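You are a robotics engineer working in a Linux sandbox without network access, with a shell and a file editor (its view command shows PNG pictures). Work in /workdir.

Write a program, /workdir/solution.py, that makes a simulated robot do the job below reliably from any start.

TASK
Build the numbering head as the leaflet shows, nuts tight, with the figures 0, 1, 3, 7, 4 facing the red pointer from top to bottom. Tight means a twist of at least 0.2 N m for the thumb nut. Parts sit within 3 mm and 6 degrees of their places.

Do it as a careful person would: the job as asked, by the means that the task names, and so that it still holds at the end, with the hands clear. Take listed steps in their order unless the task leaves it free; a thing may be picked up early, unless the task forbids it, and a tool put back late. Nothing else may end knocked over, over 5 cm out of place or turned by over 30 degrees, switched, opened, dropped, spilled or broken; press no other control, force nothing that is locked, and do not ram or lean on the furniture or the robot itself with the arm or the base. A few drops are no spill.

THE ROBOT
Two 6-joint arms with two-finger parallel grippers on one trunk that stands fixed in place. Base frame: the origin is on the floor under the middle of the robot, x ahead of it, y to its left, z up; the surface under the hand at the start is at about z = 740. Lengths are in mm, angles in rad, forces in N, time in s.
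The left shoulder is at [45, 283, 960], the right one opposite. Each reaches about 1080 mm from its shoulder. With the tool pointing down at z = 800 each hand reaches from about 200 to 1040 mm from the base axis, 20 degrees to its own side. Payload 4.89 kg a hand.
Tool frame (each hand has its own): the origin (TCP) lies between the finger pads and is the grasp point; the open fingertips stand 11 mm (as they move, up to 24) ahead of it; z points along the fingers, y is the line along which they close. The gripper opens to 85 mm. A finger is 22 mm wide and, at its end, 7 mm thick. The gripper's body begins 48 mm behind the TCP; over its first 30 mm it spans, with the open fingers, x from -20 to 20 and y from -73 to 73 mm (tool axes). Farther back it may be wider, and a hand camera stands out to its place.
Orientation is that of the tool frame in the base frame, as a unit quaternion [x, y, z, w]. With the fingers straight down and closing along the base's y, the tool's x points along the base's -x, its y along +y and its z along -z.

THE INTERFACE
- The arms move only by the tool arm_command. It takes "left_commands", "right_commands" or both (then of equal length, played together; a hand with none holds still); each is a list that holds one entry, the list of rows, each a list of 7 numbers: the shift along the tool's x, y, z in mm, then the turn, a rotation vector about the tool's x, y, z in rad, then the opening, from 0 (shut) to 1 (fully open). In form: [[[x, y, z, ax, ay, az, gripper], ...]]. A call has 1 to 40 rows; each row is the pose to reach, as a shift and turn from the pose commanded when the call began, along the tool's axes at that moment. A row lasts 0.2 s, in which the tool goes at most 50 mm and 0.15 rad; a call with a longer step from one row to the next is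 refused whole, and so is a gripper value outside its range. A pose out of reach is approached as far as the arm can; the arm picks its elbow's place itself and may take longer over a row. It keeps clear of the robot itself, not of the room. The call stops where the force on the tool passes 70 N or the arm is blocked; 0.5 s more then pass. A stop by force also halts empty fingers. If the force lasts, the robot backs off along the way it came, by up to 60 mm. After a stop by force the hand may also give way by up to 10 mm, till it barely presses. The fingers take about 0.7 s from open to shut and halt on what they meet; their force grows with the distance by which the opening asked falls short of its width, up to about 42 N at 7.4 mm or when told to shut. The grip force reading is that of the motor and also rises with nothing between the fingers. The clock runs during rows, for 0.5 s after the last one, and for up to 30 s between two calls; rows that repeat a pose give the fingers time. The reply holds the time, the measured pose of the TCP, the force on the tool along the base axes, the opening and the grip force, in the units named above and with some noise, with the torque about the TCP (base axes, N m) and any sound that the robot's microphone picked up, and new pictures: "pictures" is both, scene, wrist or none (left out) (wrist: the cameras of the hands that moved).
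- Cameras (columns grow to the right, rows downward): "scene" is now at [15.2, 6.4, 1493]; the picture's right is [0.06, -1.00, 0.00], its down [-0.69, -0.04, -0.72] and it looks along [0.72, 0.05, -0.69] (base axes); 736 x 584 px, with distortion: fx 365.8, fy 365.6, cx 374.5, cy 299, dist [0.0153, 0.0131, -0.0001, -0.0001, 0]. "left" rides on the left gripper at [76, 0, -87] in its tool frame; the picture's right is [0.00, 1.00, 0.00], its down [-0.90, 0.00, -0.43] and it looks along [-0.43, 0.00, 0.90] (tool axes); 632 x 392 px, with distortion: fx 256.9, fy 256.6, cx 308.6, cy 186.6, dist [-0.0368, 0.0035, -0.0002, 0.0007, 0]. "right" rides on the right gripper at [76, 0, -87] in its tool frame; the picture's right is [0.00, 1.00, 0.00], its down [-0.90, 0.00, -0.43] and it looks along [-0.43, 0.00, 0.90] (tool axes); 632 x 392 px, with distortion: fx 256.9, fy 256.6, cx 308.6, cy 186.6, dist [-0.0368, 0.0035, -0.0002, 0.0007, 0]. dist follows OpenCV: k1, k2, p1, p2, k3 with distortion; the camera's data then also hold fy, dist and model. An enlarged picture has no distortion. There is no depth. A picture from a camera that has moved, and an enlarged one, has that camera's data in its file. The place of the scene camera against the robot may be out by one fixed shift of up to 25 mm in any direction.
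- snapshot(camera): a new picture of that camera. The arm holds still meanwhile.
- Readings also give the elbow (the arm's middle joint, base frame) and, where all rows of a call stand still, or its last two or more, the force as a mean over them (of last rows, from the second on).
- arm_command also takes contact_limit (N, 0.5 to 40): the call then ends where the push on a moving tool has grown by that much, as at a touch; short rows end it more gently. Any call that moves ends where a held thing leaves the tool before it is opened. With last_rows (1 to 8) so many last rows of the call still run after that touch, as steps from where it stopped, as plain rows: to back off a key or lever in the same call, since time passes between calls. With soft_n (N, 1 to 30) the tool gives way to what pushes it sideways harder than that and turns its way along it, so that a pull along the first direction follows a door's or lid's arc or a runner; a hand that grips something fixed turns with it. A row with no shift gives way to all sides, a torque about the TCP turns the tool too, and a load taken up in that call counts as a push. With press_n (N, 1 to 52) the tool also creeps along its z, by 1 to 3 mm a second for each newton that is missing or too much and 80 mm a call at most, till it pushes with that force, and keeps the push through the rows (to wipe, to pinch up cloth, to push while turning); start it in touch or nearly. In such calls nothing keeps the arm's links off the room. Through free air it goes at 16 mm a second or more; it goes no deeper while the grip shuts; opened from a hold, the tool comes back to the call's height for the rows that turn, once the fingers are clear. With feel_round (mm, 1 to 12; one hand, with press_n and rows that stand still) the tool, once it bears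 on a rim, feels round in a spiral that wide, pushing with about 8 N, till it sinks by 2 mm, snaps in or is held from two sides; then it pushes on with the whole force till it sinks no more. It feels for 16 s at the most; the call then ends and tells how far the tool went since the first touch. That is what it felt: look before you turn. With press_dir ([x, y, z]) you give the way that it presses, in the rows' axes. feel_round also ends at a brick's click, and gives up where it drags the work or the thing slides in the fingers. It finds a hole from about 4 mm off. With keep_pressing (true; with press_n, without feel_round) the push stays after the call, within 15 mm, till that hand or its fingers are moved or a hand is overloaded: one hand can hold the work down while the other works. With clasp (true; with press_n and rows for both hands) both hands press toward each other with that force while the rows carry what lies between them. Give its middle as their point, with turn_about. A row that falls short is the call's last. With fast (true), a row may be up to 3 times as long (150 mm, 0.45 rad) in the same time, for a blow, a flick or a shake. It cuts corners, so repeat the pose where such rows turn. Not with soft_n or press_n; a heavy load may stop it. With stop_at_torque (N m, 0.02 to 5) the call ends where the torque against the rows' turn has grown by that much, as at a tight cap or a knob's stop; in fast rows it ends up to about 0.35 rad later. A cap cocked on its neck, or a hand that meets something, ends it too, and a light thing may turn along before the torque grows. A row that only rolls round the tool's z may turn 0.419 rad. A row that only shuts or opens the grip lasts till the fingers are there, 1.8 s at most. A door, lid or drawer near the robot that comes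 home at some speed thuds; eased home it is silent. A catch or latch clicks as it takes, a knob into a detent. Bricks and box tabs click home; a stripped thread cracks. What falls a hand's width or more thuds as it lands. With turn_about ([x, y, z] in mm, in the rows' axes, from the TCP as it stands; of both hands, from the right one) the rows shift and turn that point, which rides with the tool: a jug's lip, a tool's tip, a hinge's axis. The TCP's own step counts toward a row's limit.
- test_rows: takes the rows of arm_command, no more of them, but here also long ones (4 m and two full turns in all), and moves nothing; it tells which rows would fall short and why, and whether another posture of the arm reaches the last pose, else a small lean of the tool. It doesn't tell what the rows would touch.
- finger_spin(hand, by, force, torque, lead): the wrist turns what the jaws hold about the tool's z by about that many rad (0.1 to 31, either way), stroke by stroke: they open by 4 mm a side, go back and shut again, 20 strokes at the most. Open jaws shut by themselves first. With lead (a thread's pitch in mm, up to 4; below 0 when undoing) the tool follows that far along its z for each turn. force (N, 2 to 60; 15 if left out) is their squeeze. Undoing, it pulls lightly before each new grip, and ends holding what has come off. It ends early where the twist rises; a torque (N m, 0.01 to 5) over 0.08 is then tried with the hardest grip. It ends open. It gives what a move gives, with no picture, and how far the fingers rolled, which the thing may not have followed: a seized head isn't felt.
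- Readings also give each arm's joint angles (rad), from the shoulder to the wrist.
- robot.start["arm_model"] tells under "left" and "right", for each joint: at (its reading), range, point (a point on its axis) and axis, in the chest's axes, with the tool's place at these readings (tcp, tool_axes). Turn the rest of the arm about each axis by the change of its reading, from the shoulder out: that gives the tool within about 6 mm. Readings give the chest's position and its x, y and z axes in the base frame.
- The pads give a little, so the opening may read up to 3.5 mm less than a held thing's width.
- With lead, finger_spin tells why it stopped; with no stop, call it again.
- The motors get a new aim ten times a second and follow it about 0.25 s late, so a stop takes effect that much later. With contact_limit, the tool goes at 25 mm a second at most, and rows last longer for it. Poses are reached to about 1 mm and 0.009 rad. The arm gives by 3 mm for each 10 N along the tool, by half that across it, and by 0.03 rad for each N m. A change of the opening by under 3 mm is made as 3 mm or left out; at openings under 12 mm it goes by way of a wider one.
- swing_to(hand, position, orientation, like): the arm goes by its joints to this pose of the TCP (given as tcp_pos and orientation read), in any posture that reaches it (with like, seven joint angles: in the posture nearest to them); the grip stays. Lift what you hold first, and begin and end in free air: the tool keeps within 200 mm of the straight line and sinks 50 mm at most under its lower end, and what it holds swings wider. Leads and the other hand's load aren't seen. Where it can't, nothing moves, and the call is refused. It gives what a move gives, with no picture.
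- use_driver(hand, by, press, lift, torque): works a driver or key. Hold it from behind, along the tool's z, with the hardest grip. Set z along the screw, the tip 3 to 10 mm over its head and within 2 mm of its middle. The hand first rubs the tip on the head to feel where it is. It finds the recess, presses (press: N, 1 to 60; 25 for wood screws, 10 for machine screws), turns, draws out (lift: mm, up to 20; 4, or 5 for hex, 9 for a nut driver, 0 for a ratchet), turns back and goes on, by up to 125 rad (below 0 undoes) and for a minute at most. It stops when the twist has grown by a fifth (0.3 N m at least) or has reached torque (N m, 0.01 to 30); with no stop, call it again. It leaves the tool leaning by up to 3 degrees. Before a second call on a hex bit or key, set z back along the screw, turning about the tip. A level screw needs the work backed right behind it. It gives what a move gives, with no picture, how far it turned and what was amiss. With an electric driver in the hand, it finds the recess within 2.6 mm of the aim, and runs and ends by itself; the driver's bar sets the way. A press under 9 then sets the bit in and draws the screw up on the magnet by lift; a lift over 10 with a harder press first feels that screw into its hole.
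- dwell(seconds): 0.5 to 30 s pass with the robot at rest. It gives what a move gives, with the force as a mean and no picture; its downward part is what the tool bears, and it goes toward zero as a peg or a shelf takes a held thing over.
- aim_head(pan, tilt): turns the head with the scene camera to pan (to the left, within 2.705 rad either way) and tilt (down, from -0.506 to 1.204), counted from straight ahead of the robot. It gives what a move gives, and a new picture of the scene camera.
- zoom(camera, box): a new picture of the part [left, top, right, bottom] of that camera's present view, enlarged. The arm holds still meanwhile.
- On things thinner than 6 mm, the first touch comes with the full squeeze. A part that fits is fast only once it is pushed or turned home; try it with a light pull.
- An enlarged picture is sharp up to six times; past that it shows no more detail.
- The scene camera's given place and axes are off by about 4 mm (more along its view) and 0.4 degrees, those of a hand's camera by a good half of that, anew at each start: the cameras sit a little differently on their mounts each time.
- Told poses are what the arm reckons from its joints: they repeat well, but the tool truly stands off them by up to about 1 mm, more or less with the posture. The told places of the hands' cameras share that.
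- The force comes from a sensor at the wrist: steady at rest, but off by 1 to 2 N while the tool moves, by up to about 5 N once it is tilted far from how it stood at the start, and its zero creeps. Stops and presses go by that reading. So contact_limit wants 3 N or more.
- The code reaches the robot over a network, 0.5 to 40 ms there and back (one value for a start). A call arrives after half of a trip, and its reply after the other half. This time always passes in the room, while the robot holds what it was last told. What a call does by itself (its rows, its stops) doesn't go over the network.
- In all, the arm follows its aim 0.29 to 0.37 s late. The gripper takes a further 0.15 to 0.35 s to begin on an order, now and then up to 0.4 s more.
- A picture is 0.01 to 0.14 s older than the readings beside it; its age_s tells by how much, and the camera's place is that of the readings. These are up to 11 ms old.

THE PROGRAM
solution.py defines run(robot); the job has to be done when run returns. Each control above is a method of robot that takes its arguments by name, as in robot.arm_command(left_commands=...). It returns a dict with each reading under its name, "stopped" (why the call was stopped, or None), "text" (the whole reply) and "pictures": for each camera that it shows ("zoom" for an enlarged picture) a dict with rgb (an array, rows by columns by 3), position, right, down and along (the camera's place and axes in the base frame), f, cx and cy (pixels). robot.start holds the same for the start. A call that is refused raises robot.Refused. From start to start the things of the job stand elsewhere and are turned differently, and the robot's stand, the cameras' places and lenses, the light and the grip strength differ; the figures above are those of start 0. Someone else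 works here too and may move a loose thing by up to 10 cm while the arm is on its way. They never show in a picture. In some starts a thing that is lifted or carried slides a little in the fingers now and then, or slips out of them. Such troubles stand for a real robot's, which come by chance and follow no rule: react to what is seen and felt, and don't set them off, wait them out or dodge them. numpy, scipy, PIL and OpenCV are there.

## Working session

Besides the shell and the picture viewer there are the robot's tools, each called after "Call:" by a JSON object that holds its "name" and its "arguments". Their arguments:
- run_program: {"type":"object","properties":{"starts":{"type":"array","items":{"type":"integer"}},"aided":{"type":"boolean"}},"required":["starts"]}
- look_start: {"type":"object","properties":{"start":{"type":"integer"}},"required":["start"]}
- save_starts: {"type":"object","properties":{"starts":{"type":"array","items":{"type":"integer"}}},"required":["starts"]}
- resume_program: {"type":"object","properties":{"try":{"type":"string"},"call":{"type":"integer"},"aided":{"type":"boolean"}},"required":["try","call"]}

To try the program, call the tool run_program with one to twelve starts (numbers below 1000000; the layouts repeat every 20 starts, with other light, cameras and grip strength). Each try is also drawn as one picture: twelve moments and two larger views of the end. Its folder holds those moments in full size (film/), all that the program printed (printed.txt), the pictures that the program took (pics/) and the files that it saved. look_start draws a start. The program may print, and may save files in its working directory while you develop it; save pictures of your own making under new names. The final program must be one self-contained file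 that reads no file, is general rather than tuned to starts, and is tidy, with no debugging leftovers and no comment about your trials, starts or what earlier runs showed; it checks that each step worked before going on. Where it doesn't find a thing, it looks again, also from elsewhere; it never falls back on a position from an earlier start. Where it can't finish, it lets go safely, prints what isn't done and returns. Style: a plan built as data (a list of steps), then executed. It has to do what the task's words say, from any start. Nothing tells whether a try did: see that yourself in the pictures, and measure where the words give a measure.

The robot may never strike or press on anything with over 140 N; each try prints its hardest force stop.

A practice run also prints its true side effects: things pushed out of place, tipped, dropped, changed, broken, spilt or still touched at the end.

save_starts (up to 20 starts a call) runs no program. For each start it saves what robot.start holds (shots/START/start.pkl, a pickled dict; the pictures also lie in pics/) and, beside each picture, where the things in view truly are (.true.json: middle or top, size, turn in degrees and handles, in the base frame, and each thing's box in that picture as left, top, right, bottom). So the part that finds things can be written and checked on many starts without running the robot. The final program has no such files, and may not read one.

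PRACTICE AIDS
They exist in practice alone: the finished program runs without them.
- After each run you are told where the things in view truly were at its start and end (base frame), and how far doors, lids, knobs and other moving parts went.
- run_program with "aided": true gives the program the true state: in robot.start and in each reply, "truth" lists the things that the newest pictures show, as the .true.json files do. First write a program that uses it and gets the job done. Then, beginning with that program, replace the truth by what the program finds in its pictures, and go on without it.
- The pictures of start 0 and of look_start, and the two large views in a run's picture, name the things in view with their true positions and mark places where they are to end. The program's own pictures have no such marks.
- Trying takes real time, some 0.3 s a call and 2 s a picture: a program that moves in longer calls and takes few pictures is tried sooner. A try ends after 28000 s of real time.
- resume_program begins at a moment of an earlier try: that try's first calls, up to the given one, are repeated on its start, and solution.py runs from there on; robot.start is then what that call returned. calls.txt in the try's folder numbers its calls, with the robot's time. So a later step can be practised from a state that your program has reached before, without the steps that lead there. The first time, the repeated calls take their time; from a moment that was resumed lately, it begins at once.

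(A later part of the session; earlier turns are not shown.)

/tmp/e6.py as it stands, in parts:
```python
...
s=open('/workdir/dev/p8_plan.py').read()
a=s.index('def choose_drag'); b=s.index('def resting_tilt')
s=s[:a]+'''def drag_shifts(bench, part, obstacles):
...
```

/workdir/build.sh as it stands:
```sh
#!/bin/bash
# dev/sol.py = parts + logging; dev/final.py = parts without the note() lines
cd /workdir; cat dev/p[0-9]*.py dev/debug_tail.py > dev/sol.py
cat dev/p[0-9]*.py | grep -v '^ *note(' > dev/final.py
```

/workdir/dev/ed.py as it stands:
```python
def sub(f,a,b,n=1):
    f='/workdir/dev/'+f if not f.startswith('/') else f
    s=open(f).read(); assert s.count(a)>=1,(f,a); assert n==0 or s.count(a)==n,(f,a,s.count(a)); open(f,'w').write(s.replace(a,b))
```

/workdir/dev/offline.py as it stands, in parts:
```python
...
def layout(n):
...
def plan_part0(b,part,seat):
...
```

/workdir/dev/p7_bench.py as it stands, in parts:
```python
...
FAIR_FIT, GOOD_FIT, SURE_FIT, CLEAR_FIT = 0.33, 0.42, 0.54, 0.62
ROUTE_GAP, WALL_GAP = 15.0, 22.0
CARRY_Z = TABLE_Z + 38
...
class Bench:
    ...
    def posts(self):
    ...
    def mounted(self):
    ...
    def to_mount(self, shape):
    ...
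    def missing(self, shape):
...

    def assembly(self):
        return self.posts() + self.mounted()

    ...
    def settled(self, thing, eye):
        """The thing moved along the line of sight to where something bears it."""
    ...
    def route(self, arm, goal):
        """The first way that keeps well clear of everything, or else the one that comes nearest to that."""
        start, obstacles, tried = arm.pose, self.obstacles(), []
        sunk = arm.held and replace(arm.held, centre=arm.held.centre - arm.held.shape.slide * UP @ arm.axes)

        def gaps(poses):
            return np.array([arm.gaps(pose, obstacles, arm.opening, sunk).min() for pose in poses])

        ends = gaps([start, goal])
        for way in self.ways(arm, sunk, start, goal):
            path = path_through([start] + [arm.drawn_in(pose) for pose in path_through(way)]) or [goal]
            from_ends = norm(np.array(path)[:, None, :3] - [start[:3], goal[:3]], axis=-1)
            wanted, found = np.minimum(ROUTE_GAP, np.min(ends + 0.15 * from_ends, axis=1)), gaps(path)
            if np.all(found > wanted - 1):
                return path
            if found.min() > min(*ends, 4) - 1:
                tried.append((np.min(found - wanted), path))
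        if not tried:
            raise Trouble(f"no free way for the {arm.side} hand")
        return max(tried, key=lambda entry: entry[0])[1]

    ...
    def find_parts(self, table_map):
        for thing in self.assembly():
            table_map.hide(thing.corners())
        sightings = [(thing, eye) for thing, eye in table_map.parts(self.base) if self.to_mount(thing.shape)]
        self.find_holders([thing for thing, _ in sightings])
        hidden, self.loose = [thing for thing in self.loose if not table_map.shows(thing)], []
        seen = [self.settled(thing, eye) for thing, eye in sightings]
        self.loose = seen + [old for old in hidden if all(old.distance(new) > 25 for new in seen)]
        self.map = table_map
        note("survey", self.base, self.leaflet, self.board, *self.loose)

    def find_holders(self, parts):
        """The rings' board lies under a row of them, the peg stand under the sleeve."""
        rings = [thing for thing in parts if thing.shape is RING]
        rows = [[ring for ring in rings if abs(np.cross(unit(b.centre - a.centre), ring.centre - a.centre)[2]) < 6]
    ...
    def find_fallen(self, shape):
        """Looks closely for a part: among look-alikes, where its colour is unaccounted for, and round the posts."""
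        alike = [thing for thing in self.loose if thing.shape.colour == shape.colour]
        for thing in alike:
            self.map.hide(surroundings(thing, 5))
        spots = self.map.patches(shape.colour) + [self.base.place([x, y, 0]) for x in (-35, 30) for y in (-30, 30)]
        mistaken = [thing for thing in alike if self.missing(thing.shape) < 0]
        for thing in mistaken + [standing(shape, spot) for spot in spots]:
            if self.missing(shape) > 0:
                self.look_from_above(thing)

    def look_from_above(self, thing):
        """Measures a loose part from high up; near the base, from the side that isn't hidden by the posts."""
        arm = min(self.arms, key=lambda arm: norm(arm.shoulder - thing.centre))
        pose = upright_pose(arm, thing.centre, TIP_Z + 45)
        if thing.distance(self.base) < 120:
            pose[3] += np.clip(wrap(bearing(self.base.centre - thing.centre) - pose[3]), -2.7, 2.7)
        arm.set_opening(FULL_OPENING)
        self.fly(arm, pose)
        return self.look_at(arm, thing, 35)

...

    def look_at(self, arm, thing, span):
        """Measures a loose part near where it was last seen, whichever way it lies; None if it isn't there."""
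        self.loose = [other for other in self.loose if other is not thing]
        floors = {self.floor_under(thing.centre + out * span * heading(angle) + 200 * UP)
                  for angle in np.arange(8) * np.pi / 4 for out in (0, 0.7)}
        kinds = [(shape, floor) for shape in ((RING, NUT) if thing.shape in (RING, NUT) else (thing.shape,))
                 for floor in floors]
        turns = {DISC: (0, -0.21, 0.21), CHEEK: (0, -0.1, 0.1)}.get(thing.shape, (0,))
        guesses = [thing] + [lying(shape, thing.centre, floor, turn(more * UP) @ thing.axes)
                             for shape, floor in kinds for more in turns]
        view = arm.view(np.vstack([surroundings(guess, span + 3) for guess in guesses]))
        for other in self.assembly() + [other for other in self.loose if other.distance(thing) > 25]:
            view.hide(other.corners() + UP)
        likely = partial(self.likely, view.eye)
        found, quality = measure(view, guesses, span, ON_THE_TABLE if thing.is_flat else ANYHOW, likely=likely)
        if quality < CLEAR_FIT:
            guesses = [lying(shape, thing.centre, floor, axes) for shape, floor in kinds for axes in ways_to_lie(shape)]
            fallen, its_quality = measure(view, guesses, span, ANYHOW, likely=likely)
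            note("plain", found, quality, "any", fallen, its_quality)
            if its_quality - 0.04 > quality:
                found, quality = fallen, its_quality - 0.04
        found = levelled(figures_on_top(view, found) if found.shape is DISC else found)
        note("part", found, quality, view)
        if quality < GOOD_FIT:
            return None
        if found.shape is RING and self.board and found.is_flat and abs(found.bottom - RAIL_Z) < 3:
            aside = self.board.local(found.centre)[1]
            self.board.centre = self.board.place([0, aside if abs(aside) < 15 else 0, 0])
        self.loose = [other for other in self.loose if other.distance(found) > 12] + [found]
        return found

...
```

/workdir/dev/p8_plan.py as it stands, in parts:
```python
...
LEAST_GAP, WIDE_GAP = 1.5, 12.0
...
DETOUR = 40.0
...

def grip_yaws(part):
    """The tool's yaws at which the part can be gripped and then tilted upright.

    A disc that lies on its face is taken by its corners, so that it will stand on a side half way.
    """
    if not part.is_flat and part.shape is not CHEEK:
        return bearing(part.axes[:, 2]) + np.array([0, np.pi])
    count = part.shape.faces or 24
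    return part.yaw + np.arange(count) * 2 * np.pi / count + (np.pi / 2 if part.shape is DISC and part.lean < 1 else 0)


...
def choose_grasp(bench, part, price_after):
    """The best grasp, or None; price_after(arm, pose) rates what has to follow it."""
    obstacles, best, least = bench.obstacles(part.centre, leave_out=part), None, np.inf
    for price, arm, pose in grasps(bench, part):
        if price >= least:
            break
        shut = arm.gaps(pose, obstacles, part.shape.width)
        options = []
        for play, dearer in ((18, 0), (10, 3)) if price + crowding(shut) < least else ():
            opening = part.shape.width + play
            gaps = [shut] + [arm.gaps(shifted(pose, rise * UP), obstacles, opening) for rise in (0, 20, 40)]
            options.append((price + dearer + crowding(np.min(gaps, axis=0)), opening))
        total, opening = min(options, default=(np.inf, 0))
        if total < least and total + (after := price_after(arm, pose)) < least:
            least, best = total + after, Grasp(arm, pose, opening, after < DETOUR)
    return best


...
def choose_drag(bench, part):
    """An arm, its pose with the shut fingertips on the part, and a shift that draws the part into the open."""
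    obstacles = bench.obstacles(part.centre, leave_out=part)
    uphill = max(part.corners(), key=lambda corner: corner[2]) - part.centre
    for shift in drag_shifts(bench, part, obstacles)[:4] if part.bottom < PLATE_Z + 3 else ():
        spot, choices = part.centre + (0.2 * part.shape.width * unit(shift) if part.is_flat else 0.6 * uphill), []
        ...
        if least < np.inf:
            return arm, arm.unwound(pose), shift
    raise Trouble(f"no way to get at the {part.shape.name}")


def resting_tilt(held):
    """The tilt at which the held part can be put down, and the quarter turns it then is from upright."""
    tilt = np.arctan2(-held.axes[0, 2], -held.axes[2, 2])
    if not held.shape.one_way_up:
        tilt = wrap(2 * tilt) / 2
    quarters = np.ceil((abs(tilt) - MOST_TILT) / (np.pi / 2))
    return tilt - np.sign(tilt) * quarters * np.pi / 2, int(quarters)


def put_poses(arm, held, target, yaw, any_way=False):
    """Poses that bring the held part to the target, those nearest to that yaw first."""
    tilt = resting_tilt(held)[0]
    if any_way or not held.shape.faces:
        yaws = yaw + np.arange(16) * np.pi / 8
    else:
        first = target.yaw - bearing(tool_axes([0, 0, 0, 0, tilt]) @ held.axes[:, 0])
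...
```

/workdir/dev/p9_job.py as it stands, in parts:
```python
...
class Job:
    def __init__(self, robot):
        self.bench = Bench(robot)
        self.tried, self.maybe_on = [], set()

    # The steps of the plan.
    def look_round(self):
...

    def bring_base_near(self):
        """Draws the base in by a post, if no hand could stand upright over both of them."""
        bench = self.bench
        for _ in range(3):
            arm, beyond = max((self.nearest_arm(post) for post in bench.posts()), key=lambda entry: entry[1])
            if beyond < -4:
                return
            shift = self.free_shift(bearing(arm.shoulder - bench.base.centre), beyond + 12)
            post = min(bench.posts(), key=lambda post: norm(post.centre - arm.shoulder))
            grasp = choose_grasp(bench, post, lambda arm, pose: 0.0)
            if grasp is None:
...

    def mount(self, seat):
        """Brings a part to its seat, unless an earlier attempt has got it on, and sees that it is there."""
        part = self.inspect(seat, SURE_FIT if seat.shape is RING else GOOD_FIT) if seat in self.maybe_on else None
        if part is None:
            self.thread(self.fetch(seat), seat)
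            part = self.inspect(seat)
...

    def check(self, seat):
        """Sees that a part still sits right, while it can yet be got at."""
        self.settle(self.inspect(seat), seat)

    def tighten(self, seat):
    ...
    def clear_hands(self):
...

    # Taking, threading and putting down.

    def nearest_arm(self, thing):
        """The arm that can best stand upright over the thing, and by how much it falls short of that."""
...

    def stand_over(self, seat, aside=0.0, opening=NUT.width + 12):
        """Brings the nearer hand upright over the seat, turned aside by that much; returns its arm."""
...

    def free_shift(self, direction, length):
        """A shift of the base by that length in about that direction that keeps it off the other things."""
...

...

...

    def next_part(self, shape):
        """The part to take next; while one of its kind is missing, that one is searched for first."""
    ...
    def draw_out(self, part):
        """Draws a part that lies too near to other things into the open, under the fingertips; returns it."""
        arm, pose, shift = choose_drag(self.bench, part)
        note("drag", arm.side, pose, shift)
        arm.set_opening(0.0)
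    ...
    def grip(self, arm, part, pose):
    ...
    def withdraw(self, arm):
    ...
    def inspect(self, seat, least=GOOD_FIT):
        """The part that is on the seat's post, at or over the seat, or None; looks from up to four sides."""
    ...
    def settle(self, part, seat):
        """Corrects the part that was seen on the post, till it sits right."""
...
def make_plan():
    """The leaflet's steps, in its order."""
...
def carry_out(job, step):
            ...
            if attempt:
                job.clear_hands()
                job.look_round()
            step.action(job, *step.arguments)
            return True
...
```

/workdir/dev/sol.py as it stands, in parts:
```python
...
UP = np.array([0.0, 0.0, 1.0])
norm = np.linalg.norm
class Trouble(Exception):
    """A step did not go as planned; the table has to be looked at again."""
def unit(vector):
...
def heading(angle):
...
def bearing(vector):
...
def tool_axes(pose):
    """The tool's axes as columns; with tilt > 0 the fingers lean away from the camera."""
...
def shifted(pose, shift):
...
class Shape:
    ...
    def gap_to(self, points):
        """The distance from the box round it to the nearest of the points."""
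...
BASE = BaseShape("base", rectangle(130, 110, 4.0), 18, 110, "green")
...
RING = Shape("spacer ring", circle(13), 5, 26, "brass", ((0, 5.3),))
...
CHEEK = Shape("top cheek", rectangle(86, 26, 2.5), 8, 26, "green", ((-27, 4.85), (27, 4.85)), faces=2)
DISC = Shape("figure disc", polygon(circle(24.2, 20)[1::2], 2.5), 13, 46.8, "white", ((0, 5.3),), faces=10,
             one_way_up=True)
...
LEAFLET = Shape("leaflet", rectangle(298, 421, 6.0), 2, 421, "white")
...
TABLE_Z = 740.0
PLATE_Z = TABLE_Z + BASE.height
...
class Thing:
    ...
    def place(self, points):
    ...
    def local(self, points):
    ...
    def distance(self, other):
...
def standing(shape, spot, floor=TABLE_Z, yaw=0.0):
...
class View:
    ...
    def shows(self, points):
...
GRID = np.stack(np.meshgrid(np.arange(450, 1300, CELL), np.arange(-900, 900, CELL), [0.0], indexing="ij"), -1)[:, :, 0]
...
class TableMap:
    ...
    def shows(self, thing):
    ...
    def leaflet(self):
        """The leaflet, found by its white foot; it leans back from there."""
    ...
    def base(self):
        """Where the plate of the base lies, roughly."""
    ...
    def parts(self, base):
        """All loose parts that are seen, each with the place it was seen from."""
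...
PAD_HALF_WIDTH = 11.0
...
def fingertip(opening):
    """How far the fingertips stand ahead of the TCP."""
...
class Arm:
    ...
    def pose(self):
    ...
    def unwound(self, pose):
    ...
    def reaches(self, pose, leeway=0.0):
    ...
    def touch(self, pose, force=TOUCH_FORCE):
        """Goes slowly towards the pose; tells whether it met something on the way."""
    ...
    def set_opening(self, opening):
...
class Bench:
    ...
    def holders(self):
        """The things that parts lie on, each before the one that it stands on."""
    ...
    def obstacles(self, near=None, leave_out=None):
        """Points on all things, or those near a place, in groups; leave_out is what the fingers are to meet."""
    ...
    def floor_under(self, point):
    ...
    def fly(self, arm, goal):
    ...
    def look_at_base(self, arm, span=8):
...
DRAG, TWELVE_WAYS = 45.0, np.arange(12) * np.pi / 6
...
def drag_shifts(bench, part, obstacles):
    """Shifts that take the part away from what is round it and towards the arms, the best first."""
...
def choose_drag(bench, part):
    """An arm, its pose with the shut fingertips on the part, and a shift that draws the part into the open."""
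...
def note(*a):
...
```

View /tmp/a.jpg

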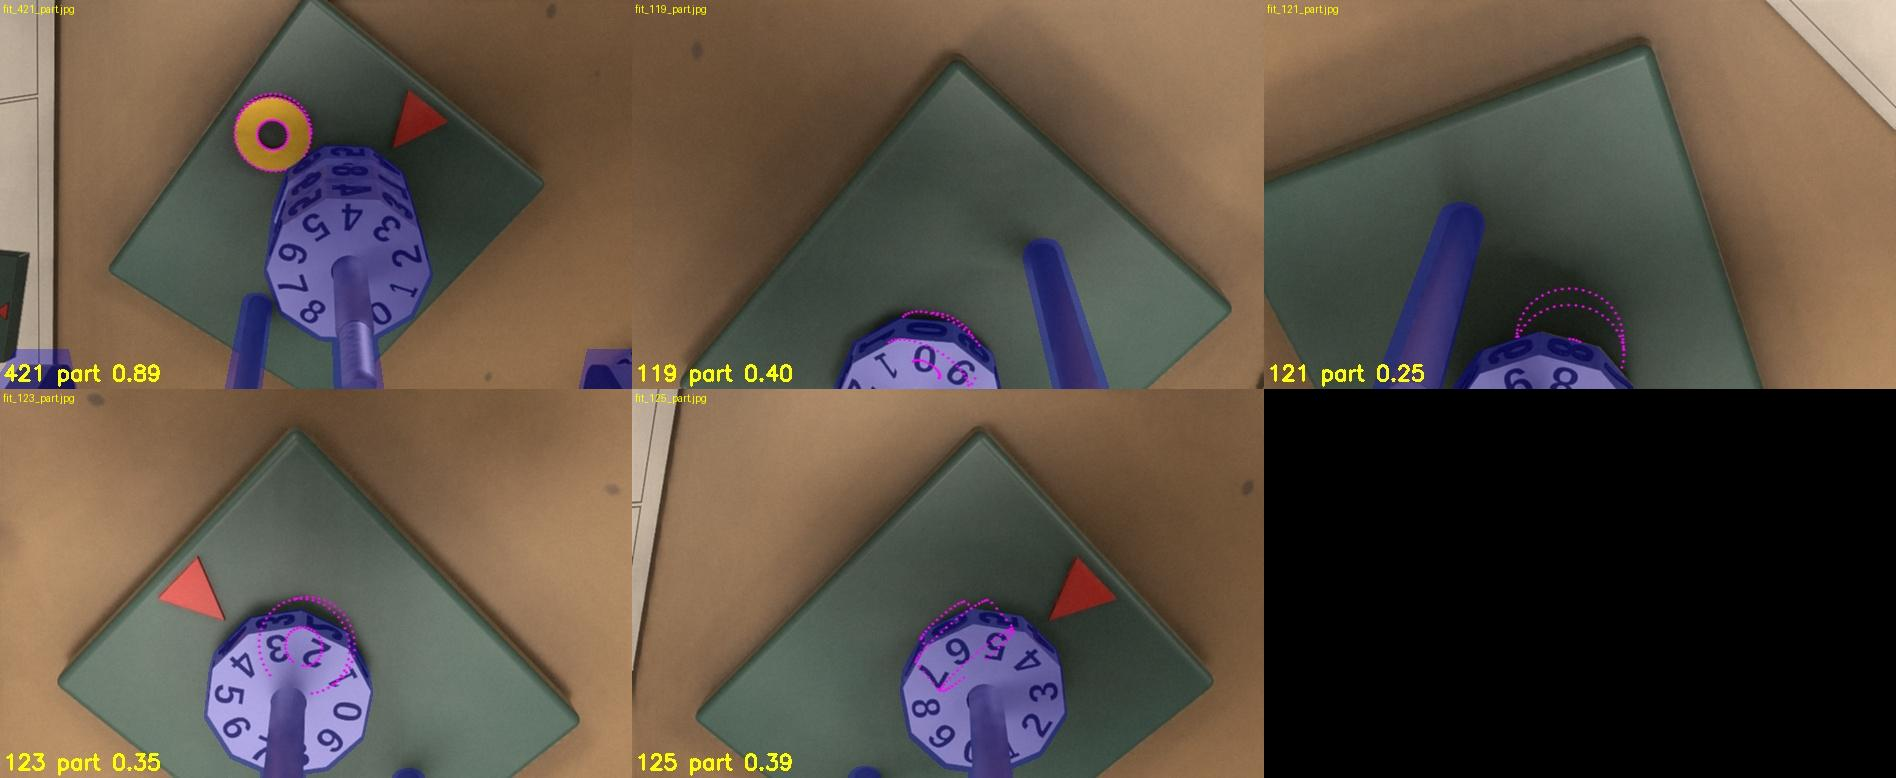

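```bash
cd /workdir && cat dev/ed.py && cat > /tmp/e1.py <<'EOF'
import sys; sys.path.insert(0,'/workdir/dev')
from ed import sub
# A. line of sight
sub('p8_plan.py','''def grip_yaws(part):''','''def out_of_sight(arm, pose, part, obstacles):
    """Whether something stands between the part and the hand's camera, as the hand comes down to the pose."""
    points = np.vstack([*obstacles, part.centre]) - part.centre
    for rise in (15, 65):
        sight = pose[:3] + rise * UP + tool_axes(pose) @ arm.eye - part.centre
        between = points[(points[:, 2] > 25) & (points[:, 2] < sight[2])]
        if np.any(norm(np.cross(between, unit(sight)), axis=1) < 4):
            return True
    return False


def grip_yaws(part):''')
sub('p8_plan.py','''        shut = arm.gaps(pose, obstacles, part.shape.width)
        options = []''','''        price += 1.2 * DETOUR * out_of_sight(arm, pose, part, obstacles)
        shut = arm.gaps(pose, obstacles, part.shape.width)
        options = []''')
# D. straight up and down needs no more room than the ends have
sub('p7_bench.py','''from_ends = norm(np.array(path)[:, None, :3] - [start[:3], goal[:3]], axis=-1)''','''from_ends = norm(np.array(path)[:, None, :2] - [start[:2], goal[:2]], axis=-1)''')
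# F. ghosts
sub('p7_bench.py','''        sightings = [(thing, eye) for thing, eye in table_map.parts(self.base) if self.to_mount(thing.shape)]
        self.find_holders([thing for thing, _ in sightings])
        hidden, self.loose = [thing for thing in self.loose if not table_map.shows(thing)], []
        seen = [self.settled(thing, eye) for thing, eye in sightings]
        self.loose = seen + [old for old in hidden if all(old.distance(new) > 25 for new in seen)]
        self.map = table_map
''','''        sightings = [(thing, eye) for thing, eye in table_map.parts(self.base)
                     if self.to_mount(thing.shape) and not self.behind_leaflet(thing)]
        self.find_holders([thing for thing, _ in sightings])
        hidden, self.loose = [thing for thing in self.loose if not table_map.shows(thing)], []
        for thing in [self.settled(thing, eye) for thing, eye in sightings]:
            self.add_loose(thing)
        for old in hidden:
            if self.missing(old.shape) > 0 and all(old.distance(new) > SAME_PLACE for new in self.loose):
                self.add_loose(old)
        self.map = table_map
''')
sub('p7_bench.py','''    def assembly(self):''','''    def add_loose(self, thing):
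        self.loose = [other for other in self.loose if other.distance(thing) > SAME_PLACE] + [thing]

    def behind_leaflet(self, thing):
        _, aside, before = self.leaflet.local(thing.centre)
        return before < 0 and abs(aside) < LEAFLET.width / 2 + 15

    def assembly(self):''')
sub('p7_bench.py','''ROUTE_GAP, WALL_GAP = 15.0, 22.0''','''ROUTE_GAP, WALL_GAP, SAME_PLACE = 15.0, 22.0, 12.0''')
sub('p7_bench.py','''        self.loose = [other for other in self.loose if other.distance(found) > 12] + [found]
        return found''','''        self.add_loose(found)
        return found''')
sub('p7_bench.py','''if other.distance(thing) > 25]:''','''if other.distance(thing) > SAME_PLACE]:''')
sub('p7_bench.py','''        spots = self.map.patches(shape.colour) + [self.base.place([x, y, 0]) for x in (-35, 30) for y in (-30, 30)]
        mistaken = [thing for thing in alike if self.missing(thing.shape) < 0]
        for thing in mistaken + [standing(shape, spot) for spot in spots]:
            if self.missing(shape) > 0:
                self.look_from_above(thing)

    def look_from_above(self, thing):''','''        mistaken = [thing for thing in alike if self.missing(thing.shape) < 0]
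        patches = [standing(shape, spot) for spot in self.map.patches(shape.colour)]
        by_the_posts = [standing(shape, self.base.place([x, y, 0])) for x in (-35, 30) for y in (-30, 30)]
        for things, least in ((mistaken + patches, GOOD_FIT), (by_the_posts, SURE_FIT)):
            for thing in things:
                if self.missing(shape) > 0:
                    self.look_from_above(thing, least)

    def look_from_above(self, thing, least=GOOD_FIT):''')
sub('p7_bench.py','''        return self.look_at(arm, thing, 35)''','''        return self.look_at(arm, thing, 35, least)''')
sub('p7_bench.py','''    def look_at(self, arm, thing, span):''','''    def look_at(self, arm, thing, span, least=GOOD_FIT):''')
sub('p7_bench.py','''        note("part", found, quality, view)
        if quality < GOOD_FIT:''','''        note("part", found, quality, view)
        if quality < least:''')
# B, C, E
sub('p9_job.py','''        self.tried, self.maybe_on = [], set()
''','''        self.tried, self.maybe_on, self.maybe_turned = [], set(), []
''')
sub('p9_job.py','''        """Draws the base in by a post, if no hand could stand upright over both of them."""''','''        """Draws the base in by a bare post, if no hand could stand upright over both of them."""''')
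sub('p9_job.py','''            post = min(bench.posts(), key=lambda post: norm(post.centre - arm.shoulder))
''','''            post = min(bench.posts(), key=lambda post: (sum(post.distance(part) < 1 for part in bench.mounted()),
                                                        norm(post.centre - arm.shoulder)))
''')
sub('p9_job.py','''        part = self.inspect(seat, SURE_FIT if seat.shape is RING else GOOD_FIT) if seat in self.maybe_on else None
        if part is None:
            self.thread''','''        in_doubt = seat in self.maybe_on or self.bench.missing(seat.shape) > 0
        part = self.inspect(seat, SURE_FIT if seat.shape is RING else GOOD_FIT) if in_doubt else None
        if part is None:
            if self.maybe_turned and self.bench.to_mount(CHEEK):
                self.check(self.maybe_turned.pop())
            self.thread''')
sub('p9_job.py','''        """Sees that a part still sits right, while it can yet be got at."""
        self.settle(self.inspect(seat), seat)
''','''        """Puts a mounted part right again if it is seen to have moved, while it can yet be got at."""
        part = self.inspect(seat)
        if part:
            self.settle(part, seat)
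''')
sub('p9_job.py','''    # Taking, threading and putting down.
''','''    def recover(self):
        """Frees the hands and takes stock after a mishap; a falling part may have turned the uppermost disc."""
        self.maybe_turned = [seat for seat in self.bench.filled if seat.shape is DISC][-1:]
        self.clear_hands()
        self.look_round()

    # Taking, threading and putting down.
''')
sub('p9_job.py','''                job.clear_hands()
                job.look_round()
''','''                job.recover()
''')
EOF
python3 /tmp/e1.py && ./build.sh && cat dev/mc.py
```

```text
def sub(f,a,b,n=1):
    f='/workdir/dev/'+f if not f.startswith('/') else f
    s=open(f).read(); assert s.count(a)>=1,(f,a); assert n==0 or s.count(a)==n,(f,a,s.count(a)); open(f,'w').write(s.replace(a,b))
"""Moves the next part at random, as a disturbance would, and sees whether it can still be taken."""
from offline import *
rng=np.random.default_rng(int(sys.argv[1])); N=F=I=0
for n in map(int,sys.argv[2:]):
    b=layout(n); out=[]
    for step in make_plan():
        if step.action is not Job.mount: continue
        s=step.arguments[0]
        P=[t for t in b.loose if t.shape is s.shape]
        if not P: b.filled.append(s); continue
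        part=min(P,key=lambda t:(t.distance(b.base)>90,t.centre[0]))
        try: g=plan_part(b,part,s); out.append('%s%.0f%s'%(g.arm.side[0].upper(),np.degrees(g.pose[4]),'' if g.direct else '*'))
        except Trouble as t: out.append('NONE(%s)'%s.shape.name)
        b.loose.remove(part); others=np.vstack(b.obstacles()); others=others[others[:,2]<790]
        for k in range({CHEEK:5,SLEEVE:2,NUT:3}.get(s.shape,1)):
            for _ in range(50):
                p=standing(s.shape,part.centre+rng.uniform(30,100)*heading(rng.uniform(0,7)),yaw=rng.uniform(0,7))
                cell=tuple(np.round((p.centre-GRID[0,0])[:2]/CELL).astype(int))
                if s.shape.gap_to(p.local(others)*[1,1,0])>6 and b.table[cell] and p.centre[0]<b.leaflet.centre[0]-70+1e3*(abs(p.centre[1]-b.leaflet.centre[1])>215): break
            else: continue
            b.loose.append(p); N+=1
            try: I+=not plan_part(b,p,s).direct
            except Trouble: F+=1; print('   layout',n,'no grasp',desc(p),'gap',round(s.shape.gap_to(p.local(others)*[1,1,0])),'base',b.base.centre[:2],flush=True)
            b.loose.remove(p)
        b.filled.append(s)
    print(n,[round(a.bound) for a in b.arms],b.leaflet.centre[:2].round(),' '.join(out),'|',N,F,I,flush=True)
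```

```bash
cd /workdir && cat > /tmp/e2.py <<'EOF'
import sys; sys.path.insert(0,'/workdir/dev')
from ed import sub
sub('p9_job.py','''            arm, beyond = max((self.nearest_arm(post) for post in bench.posts()), key=lambda entry: entry[1])
''','''            arm, beyond = self.reach_to_posts()
''')
sub('p9_job.py','''        self.clear_hands()
        self.look_round()
''','''        self.clear_hands()
        self.look_round()
        if self.reach_to_posts()[1] > 0:
            self.bring_base_near()
''')
sub('p9_job.py','''    def stand_over(self''','''    def reach_to_posts(self):
        """The nearest arm and its shortfall for the post that is harder to reach."""
        return max((self.nearest_arm(post) for post in self.bench.posts()), key=lambda entry: entry[1])

    def stand_over(self''')
EOF
python3 /tmp/e2.py && ./build.sh && cat > dev/t_plate.py <<'EOF'
"""A small part lies on the plate or close round it: can it be taken or drawn out?"""
from offline import *
import time
rng=np.random.default_rng(int(sys.argv[1])); N=F=D=0
for n in map(int,sys.argv[2:]):
    b0=layout(n); loose0=list(b0.loose)
    seats=[s.arguments[0] for s in make_plan() if s.action is Job.mount]
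    for trial in range(5):
        b=b0; k=int(rng.choice([0,1,2,3,4,5,6,7,8,9,12,13])); seat=seats[k]; sh=seat.shape
        b.filled=seats[:k]; b.loose=[t for t in loose0 if t.shape is not sh and b.to_mount(t.shape)]
        while True:
            loc=rng.uniform(-1,1,2)*[100,90]; p=b.base.place([*loc,0]); r=sh.width/2
            on=abs(loc[0])<62 and abs(loc[1])<52
            if not on and (abs(loc[0])<66+r and abs(loc[1])<56+r): continue
            p=standing(sh,p,PLATE_Z if on else TABLE_Z,rng.uniform(0,7))
            others=np.vstack(b.obstacles()); others=others[(others[:,2]>p.bottom+1)&(others[:,2]<p.top+1)]
            if len(others) and norm((others-p.centre)[:,:2],axis=1).min()<r+1: continue
            if b.behind_leaflet(p): continue
            break
        b.loose.append(p); out=[]; N+=1; first=p.centre.copy()
        for _ in range(4):
            if plan_part0(b,p,seat): out.append('OK'); break
            try: a,pose,shift=choose_drag(b,p)
            except Trouble as e: out.append('NO DRAG'); break
            out.append('%s %s %s'%(a.side,pose[3:].round(2),shift[:2].round())); p.centre=p.centre+shift
            p.centre[2]=b.floor_under(p.centre+UP)+sh.height/2
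        F+=out[-1]!='OK'; D+=len(out)>1
        if out!=['OK']: print(n,k,sh.name,'plate' if on else 'table',first.round(),'base',b.base.centre[:2].round(),(first-b.base.centre)[:2].round(),out,flush=True)
print(N,'fail',F,'drag',D)
EOF
cd dev && (timeout 560 python3 t_plate.py 1 0 1 2 3 4 5 6 7 8 9 > /tmp/p1.txt 2>&1 & timeout 560 python3 t_plate.py 2 10 11 12 13 14 15 16 17 18 19 > /tmp/p2.txt 2>&1; wait); cat /tmp/p1.txt /tmp/p2.txt
```

```text
0 6 spacer ring plate [ 783. -101.  760.] base [ 748. -120.] [35. 19.] ['right [ 2.09 -0.9 ] [-22.  39.]', 'OK']
0 4 spacer ring plate [ 786. -106.  760.] base [ 748. -120.] [38. 14.] ['NO DRAG']
1 4 spacer ring plate [894. -47. 760.] base [850. -42.] [44. -5.] ['NO DRAG']
1 8 spacer ring table [ 902. -137.  742.] base [850. -42.] [ 52. -95.] ['NO DRAG']
1 0 spacer ring table [ 921. -120.  742.] base [850. -42.] [ 71. -78.] ['NO DRAG']
2 13 thumb nut plate [873. -41. 765.] base [823. -78.] [50. 37.] ['NO DRAG']
3 2 spacer ring table [888.  38. 742.] base [900. 110.] [-12. -72.] ['left [-2.62 -0.9 ] [ 23. -39.]', 'OK']
4 2 spacer ring plate [765.  15. 760.] base [790.  -7.] [-25.  22.] ['left [-0.52  0.9 ] [-39.  22.]', 'OK']
4 8 spacer ring plate [841. -14. 760.] base [790.  -7.] [51. -7.] ['NO DRAG']
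5 6 spacer ring table [ 737. -208.  742.] base [ 748. -114.] [-11. -94.] ['right [1.57 0.  ] [45.  0.]', 'OK']
6 13 thumb nut plate [ 740. -155.  765.] base [ 760. -130.] [-20. -25.] ['right [1.57 0.9 ] [ -0. -45.]', 'OK']
50 fail 6 drag 5
10 2 spacer ring plate [720.  57. 760.] base [733.  27.] [-13.  30.] ['left [-2.09  0.45] [-39.  22.]', 'OK']
13 13 thumb nut plate [803.  43. 765.] base [817.  73.] [-14. -30.] ['right [1.57 0.9 ] [ -0. -45.]', 'OK']
18 7 figure disc table [ 874. -175.  746.] base [ 782. -159.] [ 92. -16.] ['right [-1.57 -0.9 ] [ -0. -45.]', 'OK']
18 3 figure disc plate [ 811. -185.  764.] base [ 782. -159.] [ 29. -26.] ['right [1.57 0.45] [ 23. -39.]', 'OK']
19 0 spacer ring table [825. -52. 742.] base [738. -29.] [ 87. -23.] ['right [-1.05 -0.45] [39. 22.]', 'OK']
50 fail 0 drag 5
```

```bash
cd /workdir/dev && cat > t_plate2.py <<'EOF'
from offline import *
import time
cases=[(0,4,786,-106,758),(1,4,894,-47,758),(1,8,902,-137,740),(1,0,921,-120,740),(2,13,873,-41,758),(4,8,841,-14,758),(2,6,844.7,-113.5,758)]
for n,k,x,y,z in cases:
    b=layout(n); seats=[s.arguments[0] for s in make_plan() if s.action is Job.mount]; seat=seats[k]; sh=seat.shape
    b.filled=seats[:k]; b.loose=[t for t in b.loose if t.shape is not sh and b.to_mount(t.shape)]
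    part=standing(sh,[x,y],z); b.loose.append(part)
    print(n,k,'posts',[(p.centre-part.centre)[:2].round() for p in b.posts()],'leaflet foot',(b.leaflet.place([-149,0,0])-part.centre)[:2].round())
    obstacles=b.obstacles(part.centre,leave_out=part); res=[]
    for arm,yaw,tilt in product(b.arms,np.arange(24)*np.pi/12,np.arange(-8,9)*0.15):
        pose=np.array([*part.centre[:2],part.top,yaw,tilt]); pose=shifted(pose,-tool_axes(pose)@[np.sign(tilt)*PAD_HALF_WIDTH,0,fingertip(0)])
        if arm.reaches(pose): res.append((round(arm.gaps(pose,obstacles,0).min(),1),arm.side[0],round(yaw,2),round(tilt,2)))
    res.sort(reverse=True); print('   ',res[:8])
    print('    shifts',[s[:2].round().tolist() for s in drag_shifts(b,part,obstacles)[:5]])
EOF
python3 t_plate2.py 2>&1 | sed 's/np.float64//g'
```

```text
0 4 posts [array([-52., -16.]), array([ 2., -8.])] leaflet foot [152. 174.]
    [((0.0), 'r', (6.02), (0.9)), ((0.0), 'r', (6.02), (0.75)), ((0.0), 'r', (6.02), (0.6)), ((0.0), 'r', (6.02), (0.45)), ((0.0), 'r', (6.02), (0.3)), ((0.0), 'r', (6.02), (0.15)), ((0.0), 'r', (6.02), (0.0)), ((0.0), 'r', (6.02), (-0.15))]
    shifts [[-22.0, 39.0], [0.0, 45.0], [23.0, 39.0], [39.0, 22.0], [45.0, 0.0]]
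1 4 posts [array([-58.,   7.]), array([-5., -2.])] leaflet foot [80. 93.]
    [((0.0), 'r', (6.02), (0.9)), ((0.0), 'r', (6.02), (0.75)), ((0.0), 'r', (6.02), (0.6)), ((0.0), 'r', (6.02), (0.45)), ((0.0), 'r', (6.02), (0.3)), ((0.0), 'r', (6.02), (0.15)), ((0.0), 'r', (5.76), (0.9)), ((0.0), 'r', (5.76), (0.75))]
    shifts [[23.0, 39.0], [45.0, 0.0], [39.0, -23.0], [39.0, 22.0], [-0.0, -45.0]]
1 8 posts [array([-66.,  97.]), array([-13.,  88.])] leaflet foot [ 72. 183.]
    [((0.0), 'r', (6.02), (0.9)), ((0.0), 'r', (6.02), (0.75)), ((0.0), 'r', (6.02), (0.6)), ((0.0), 'r', (6.02), (0.45)), ((0.0), 'r', (6.02), (0.3)), ((0.0), 'r', (6.02), (0.15)), ((0.0), 'r', (6.02), (0.0)), ((0.0), 'r', (5.76), (0.9))]
    shifts [[-39.0, 22.0], [-45.0, 0.0], [-39.0, -22.0], [-23.0, -39.0], [-22.0, 39.0]]
1 0 posts [array([-85.,  80.]), array([-32.,  71.])] leaflet foot [ 53. 166.]
    [((1.2), 'r', (1.31), (0.15)), ((0.9), 'r', (1.57), (0.15)), ((0.5), 'r', (1.05), (0.15)), ((0.0), 'r', (6.02), (0.9)), ((0.0), 'r', (6.02), (0.75)), ((0.0), 'r', (6.02), (0.6)), ((0.0), 'r', (6.02), (0.45)), ((0.0), 'r', (6.02), (0.3))]
    shifts [[23.0, 39.0], [39.0, 22.0], [-45.0, 0.0], [-39.0, -22.0], [-39.0, 22.0]]
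2 13 posts [array([-57., -49.]), array([-30.,  -2.])] leaflet foot [ 55. -24.]
    [((6.3), 'l', (1.57), (-1.2)), ((6.0), 'l', (4.71), (1.05)), ((6.0), 'l', (1.57), (-1.05)), ((5.6), 'l', (1.83), (-1.2)), ((4.7), 'l', (4.45), (0.9)), ((4.7), 'l', (1.31), (-0.9)), ((4.3), 'l', (4.45), (1.05)), ((4.3), 'l', (1.31), (-1.05))]
    shifts [[23.0, -39.0], [39.0, -23.0], [39.0, 22.0], [23.0, 39.0], [45.0, 0.0]]
4 8 posts [array([-38.,  12.]), array([-89.,  -7.])] leaflet foot [151.  93.]
    [((1.7), 'r', (4.97), (-0.9)), ((1.7), 'r', (1.83), (0.9)), ((1.1), 'r', (5.24), (-0.75)), ((1.1), 'r', (2.09), (0.75)), ((0.4), 'l', (1.31), (-1.2)), ((0.1), 'r', (4.97), (-0.75)), ((0.1), 'r', (1.83), (0.75)), ((0.0), 'r', (6.02), (0.9))]
    shifts [[39.0, -23.0], [23.0, -39.0], [45.0, 0.0], [39.0, 22.0], [-0.0, -45.0]]
2 6 posts [array([-29.,  23.]), array([-2., 70.])] leaflet foot [83. 48.]
    [((0.0), 'r', (6.02), (0.9)), ((0.0), 'r', (6.02), (0.75)), ((0.0), 'r', (6.02), (0.6)), ((0.0), 'r', (6.02), (0.45)), ((0.0), 'r', (6.02), (0.3)), ((0.0), 'r', (6.02), (0.15)), ((0.0), 'r', (6.02), (0.0)), ((0.0), 'r', (6.02), (-0.15))]
    shifts [[23.0, -39.0], [39.0, -23.0], [-0.0, -45.0], [45.0, 0.0], [-23.0, -39.0]]
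```

```bash
cd /workdir && cat > /tmp/e3.py <<'EOF'
import sys; sys.path.insert(0,'/workdir/dev')
from ed import sub
s=open('/workdir/dev/p9_job.py').read()
a=s.index('    def bring_base_near'); b=s.index('    def mount(')
s=s[:a]+'''    def bring_base_near(self):
        """Draws the base in, if no hand could stand upright over both of its posts."""
        for _ in range(3):
            arm, beyond = self.reach_to_posts()
            if beyond < -4:
                return
            self.draw_base(bearing(arm.shoulder - self.bench.base.centre), beyond + 12)
        raise Trouble("the base is out of reach")

'''+s[b:]
a=s.index('    def free_shift'); b=s.index('    def next_part(')
s=s[:a]+'''    def draw_base(self, direction, length):
        """Slides the base by a bare post, in about that direction; what lies on its plate goes along."""
        bench = self.bench
        riding = [thing for thing in bench.loose if bench.floor_under(thing.centre) == bench.base.top]
        shift = choose_slide(bench, direction, length, riding)
        post = min(bench.posts(), key=lambda post: (sum(post.distance(part) < 1 for part in bench.mounted()),
                                                    -post.centre @ shift))
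        grasp = choose_grasp(bench, post, lambda arm, pose: 0.0 if arm.reaches(shifted(pose, shift)) else np.inf)
        if grasp is None:
            raise Trouble("the base can't be moved")
        arm, before = grasp.arm, bench.base.centre
        arm.set_opening(grasp.opening)
        bench.fly(arm, shifted(grasp.pose, 75 * UP))
        bench.look_at_base(arm)
        pose = shifted(grasp.pose, bench.base.centre - before)
        self.grip(arm, post, pose)
        arm.touch(shifted(pose, shift), force=35)
        arm.held = None
        arm.set_opening(grasp.opening)
        for thing in [bench.base] + riding:
            thing.centre = thing.centre + (arm.position - pose[:3]) * [1, 1, 0]
        self.withdraw(arm)
        bench.look_at_base(arm, span=15)

'''+s[b:]
open('/workdir/dev/p9_job.py','w').write(s)
sub('p9_job.py','''        """Draws a part that lies too near to other things into the open, under the fingertips; returns it."""
        arm, pose, shift = choose_drag(self.bench, part)
''','''        """Draws a part that lies too near to other things into the open, or else the base from it; returns it."""
        arm, pose, shift = choose_drag(self.bench, part)
        if arm is None:
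            if part.distance(self.bench.base) > 130:
                raise Trouble(f"no way to get at the {part.shape.name}")
            self.draw_base(np.pi, DRAG)
            return part
''')
sub('p8_plan.py','''            return arm, arm.unwound(pose), shift
    raise Trouble(f"no way to get at the {part.shape.name}")
''','''            return arm, arm.unwound(pose), shift
    return None, None, None


def choose_slide(bench, direction, length, riding):
    """A shift of the base by that length in about that direction that keeps it on the table and off other things."""
    things = [thing for thing in bench.loose + bench.holders()[1:] if thing not in riding]
    others = np.vstack([thing.place(thing.shape.skin) for thing in things + [bench.leaflet]])
    near_edge = GRID[bench.table][:, 0].min()

    def gap(shift):
        return min(BASE.gap_to(bench.base.local(others - shift) * [1, 1, 0]),
                   bench.base.centre[0] + shift[0] - BASE.width / 2 - near_edge, WIDE_GAP)

    shift = max((length / np.cos(aside) * heading(direction + aside) for aside in (0, 0.35, -0.35, 0.7, -0.7)), key=gap)
    if gap(shift) <= 0:
        raise Trouble("there is no room to move the base")
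    return shift
''')
sub('p8_plan.py','''drag_shifts(bench, part, obstacles)[:4]''','''drag_shifts(bench, part, obstacles)[:7]''')
sub('p8_plan.py','''    """An arm, its pose with the shut fingertips on the part, and a shift that draws the part into the open."""''','''    """An arm, its pose with the shut fingertips on the part, and a shift that draws it into the open, if any does."""''')
EOF
python3 /tmp/e3.py && ./build.sh && cd dev && cat > t_plate3.py <<'EOF'
from offline import *
import time
cases=[(1,8,902,-137,740),(1,0,921,-120,740),(2,13,873,-41,758),(4,8,841,-14,758),(2,6,844.7,-113.5,758)]
for n,k,x,y,z in cases:
    b=layout(n); seats=[s.arguments[0] for s in make_plan() if s.action is Job.mount]; seat=seats[k]; sh=seat.shape
    b.filled=seats[:k]; b.loose=[t for t in b.loose if t.shape is not sh and b.to_mount(t.shape)]
    p=standing(sh,[x,y],z); b.loose.append(p); out=[]
    for _ in range(6):
        if plan_part0(b,p,seat): out.append('OK'); break
        t=time.time(); a,pose,shift=choose_drag(b,p)
        if a is None:
            riding=[t for t in b.loose if b.floor_under(t.centre)==b.base.top]
            try: shift=choose_slide(b,np.pi,DRAG,riding)
            except Trouble as e: out.append(str(e)); break
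            post=min(b.posts(),key=lambda post:(sum(post.distance(part)<1 for part in b.mounted()),-post.centre@shift))
            g=choose_grasp(b,post,lambda arm,pose:0.0 if arm.reaches(shifted(pose,shift)) else np.inf)
            if g is None: out.append('no post grasp'); break
            out.append('BASE %s %s'%(shift[:2].round(),g.pose.round(2)))
            for t in [b.base]+riding: t.centre=t.centre+shift
            continue
        out.append('%s %s %s %.0fs'%(a.side,pose[3:].round(2),shift[:2].round(),time.time()-t)); p.centre=p.centre+shift
        p.centre[2]=b.floor_under(p.centre+UP)+sh.height/2
    print(n,k,out)
for n in range(20):
    b=layout(n); j=Job.__new__(Job); j.bench=b; arm,beyond=j.reach_to_posts()
    if beyond>-4:
        shift=choose_slide(b,bearing(arm.shoulder-b.base.centre),beyond+12,[])
        print(n,'beyond',beyond,shift.round(),'edge',GRID[b.table][:,0].min())
EOF
python3 t_plate3.py
```

```text
1 8 ['BASE [-45.   0.] [887.54 -48.62 825.35   2.97  -0.16]', 'BASE [-45.   0.] [844.39 -48.95 825.5    0.09   0.  ]', 'BASE [-45.   0.] [799.39 -48.95 825.5    0.09   0.  ]', 'there is no room to move the base']
1 0 ['BASE [-45.   0.] [836.21 -39.57 825.5    0.09   0.  ]', 'BASE [-45.   0.] [791.21 -39.57 825.5    0.09   0.  ]', 'left [ 2.09 -0.9 ] [ 0. 45.] 1s', 'OK']
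2 13 ['no post grasp']
4 8 ['BASE [-45.   0.] [752.41 -20.68 825.5    0.09   0.  ]', 'left [-2.09  0.9 ] [23. 39.] 4s', 'OK']
2 6 ['BASE [-45.   0.] [843.   -43.36 825.5    0.52   0.  ]', 'there is no room to move the base']
1 beyond 15.833381080411868 [-25. -12.   0.] edge 636.0
3 beyond 15.189595951107094 [-26.   9.   0.] edge 638.0
17 beyond -3.4995249898991005 [-7. -4.  0.] edge 590.0
```

```bash
cd /workdir/dev && (timeout 500 python3 offline.py 0 1 2 3 4 5 6 7 8 9 > /tmp/p1.txt 2>&1 & timeout 500 python3 offline.py 10 11 12 13 14 15 16 17 18 19 > /tmp/p2.txt 2>&1; wait); cat /tmp/p1.txt /tmp/p2.txt
```

```text
0 [630, 522] [1007.   61.] R0 L36 R0 L-9 R0 L0 R18 L0 R27 L0 R0 L0 R0 R0
1 [572, 568] [1043.   46.] R0 L36 R0 L9 R0 L9 R0 L9 R0 L-9 R9 R0 R18 R18
2 [520, 626] [997. -67.] R0 L36 R0 L-9 R0 L-9 R0 L9 R0 L-18 R0 R0 R0 R0
3 [672, 472] [1071.  194.] L9 L-9 R27 L-9 R27 L9 R27 L9 R27 L9* R18 L0 L0 R27
4 [634, 522] [1061.   77.] R0 L-36 R0 L0 R0 L0 R9 L0 R18 L0 R0 R0 R0 R0
5 [520, 624] [1005.  -76.] R0 L-36 R0 L-9 R0 R-9 R0 L9 R0 L0 R0 R0 R9 R36
6 [622, 522] [1021.   32.] R0 L-36 R0 L9 R0 L9 R0 L-9 R0 L18* R0 L0 R0 R0
7 [676, 470] [1005.  136.] R9 L36 R9 L-9 R9 L9 R9 L0 R18 L0 L9 L0 L9 R9
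8 [618, 520] [1015.   54.] R0 L36 R0 L-9 R0 L9 R9 L0 R36 L0 R9 L0 R9 R0
9 [720, 420] [1027.  126.] R0 L36 R0 L-9 R0 L-9 R9 L0 R36 L0 R0 R0 R0 R9
10 [668, 470] [1067.  119.] R0 L36 R0 L9 R0 L-9 R0 L0 R18 L0 R9 L0 R0 R18
11 [676, 468] [1065.  120.] R0 L-36 R0 L9 R0 L-9 R9 L0 R18 L0 L18 R0 R0 R18
12 [670, 472] [1023.  138.] R0 L9 R0 L-9 R0 L0 R0 L0 R0 L0 L0 L0 R9 R36
13 [628, 518] [1063.   91.] R9 L36 R9 L9 R9 L-9 R9 L0 R9 L0 R0 R0 R0 R45
14 [726, 424] [1023.  144.] R0 L36 R0 L9 R9 L-9 R27 L0 R36 L0 L9 R0 L0 L9
15 [520, 620] [1019.  -76.] R0 L-36 R0 L-9 R0 L0 R0 L0 R9 R0 R0 R0 R0 R36
16 [574, 566] [1013.  -12.] R0 L36 R0 L9 R0 L0 R0 L0 R0 L0 R9 R0 R0 R36
17 [618, 520] [1019.   89.] R0 L-36 R0 L-9 R0 L-9 R0 L0 R9 L0 R9 R0 R0 R0
18 [520, 624] [1069.  -46.] R0 L36 R0 L-9 R0 L-9 R0 R9 R0 L27 R0 R9 R0 R0
19 [572, 568] [999.  -4.] R0 L-36 R0 L-9 R0 R-9 R0 L0 R9 L0 R0 R0 R0 R0
```

```bash
cd /workdir && (cat dev/sol.py; echo 'DROPS={"spacer ring":1,"figure disc":1,"distance sleeve":1,"top cheek":1,"thumb nut":1}; FROM=0.0; KEEP=None'; cat dev/drop_tail.py) > solution.py && python3 -c "import ast;ast.parse(open('solution.py').read())"
```

```text
(no output)
```

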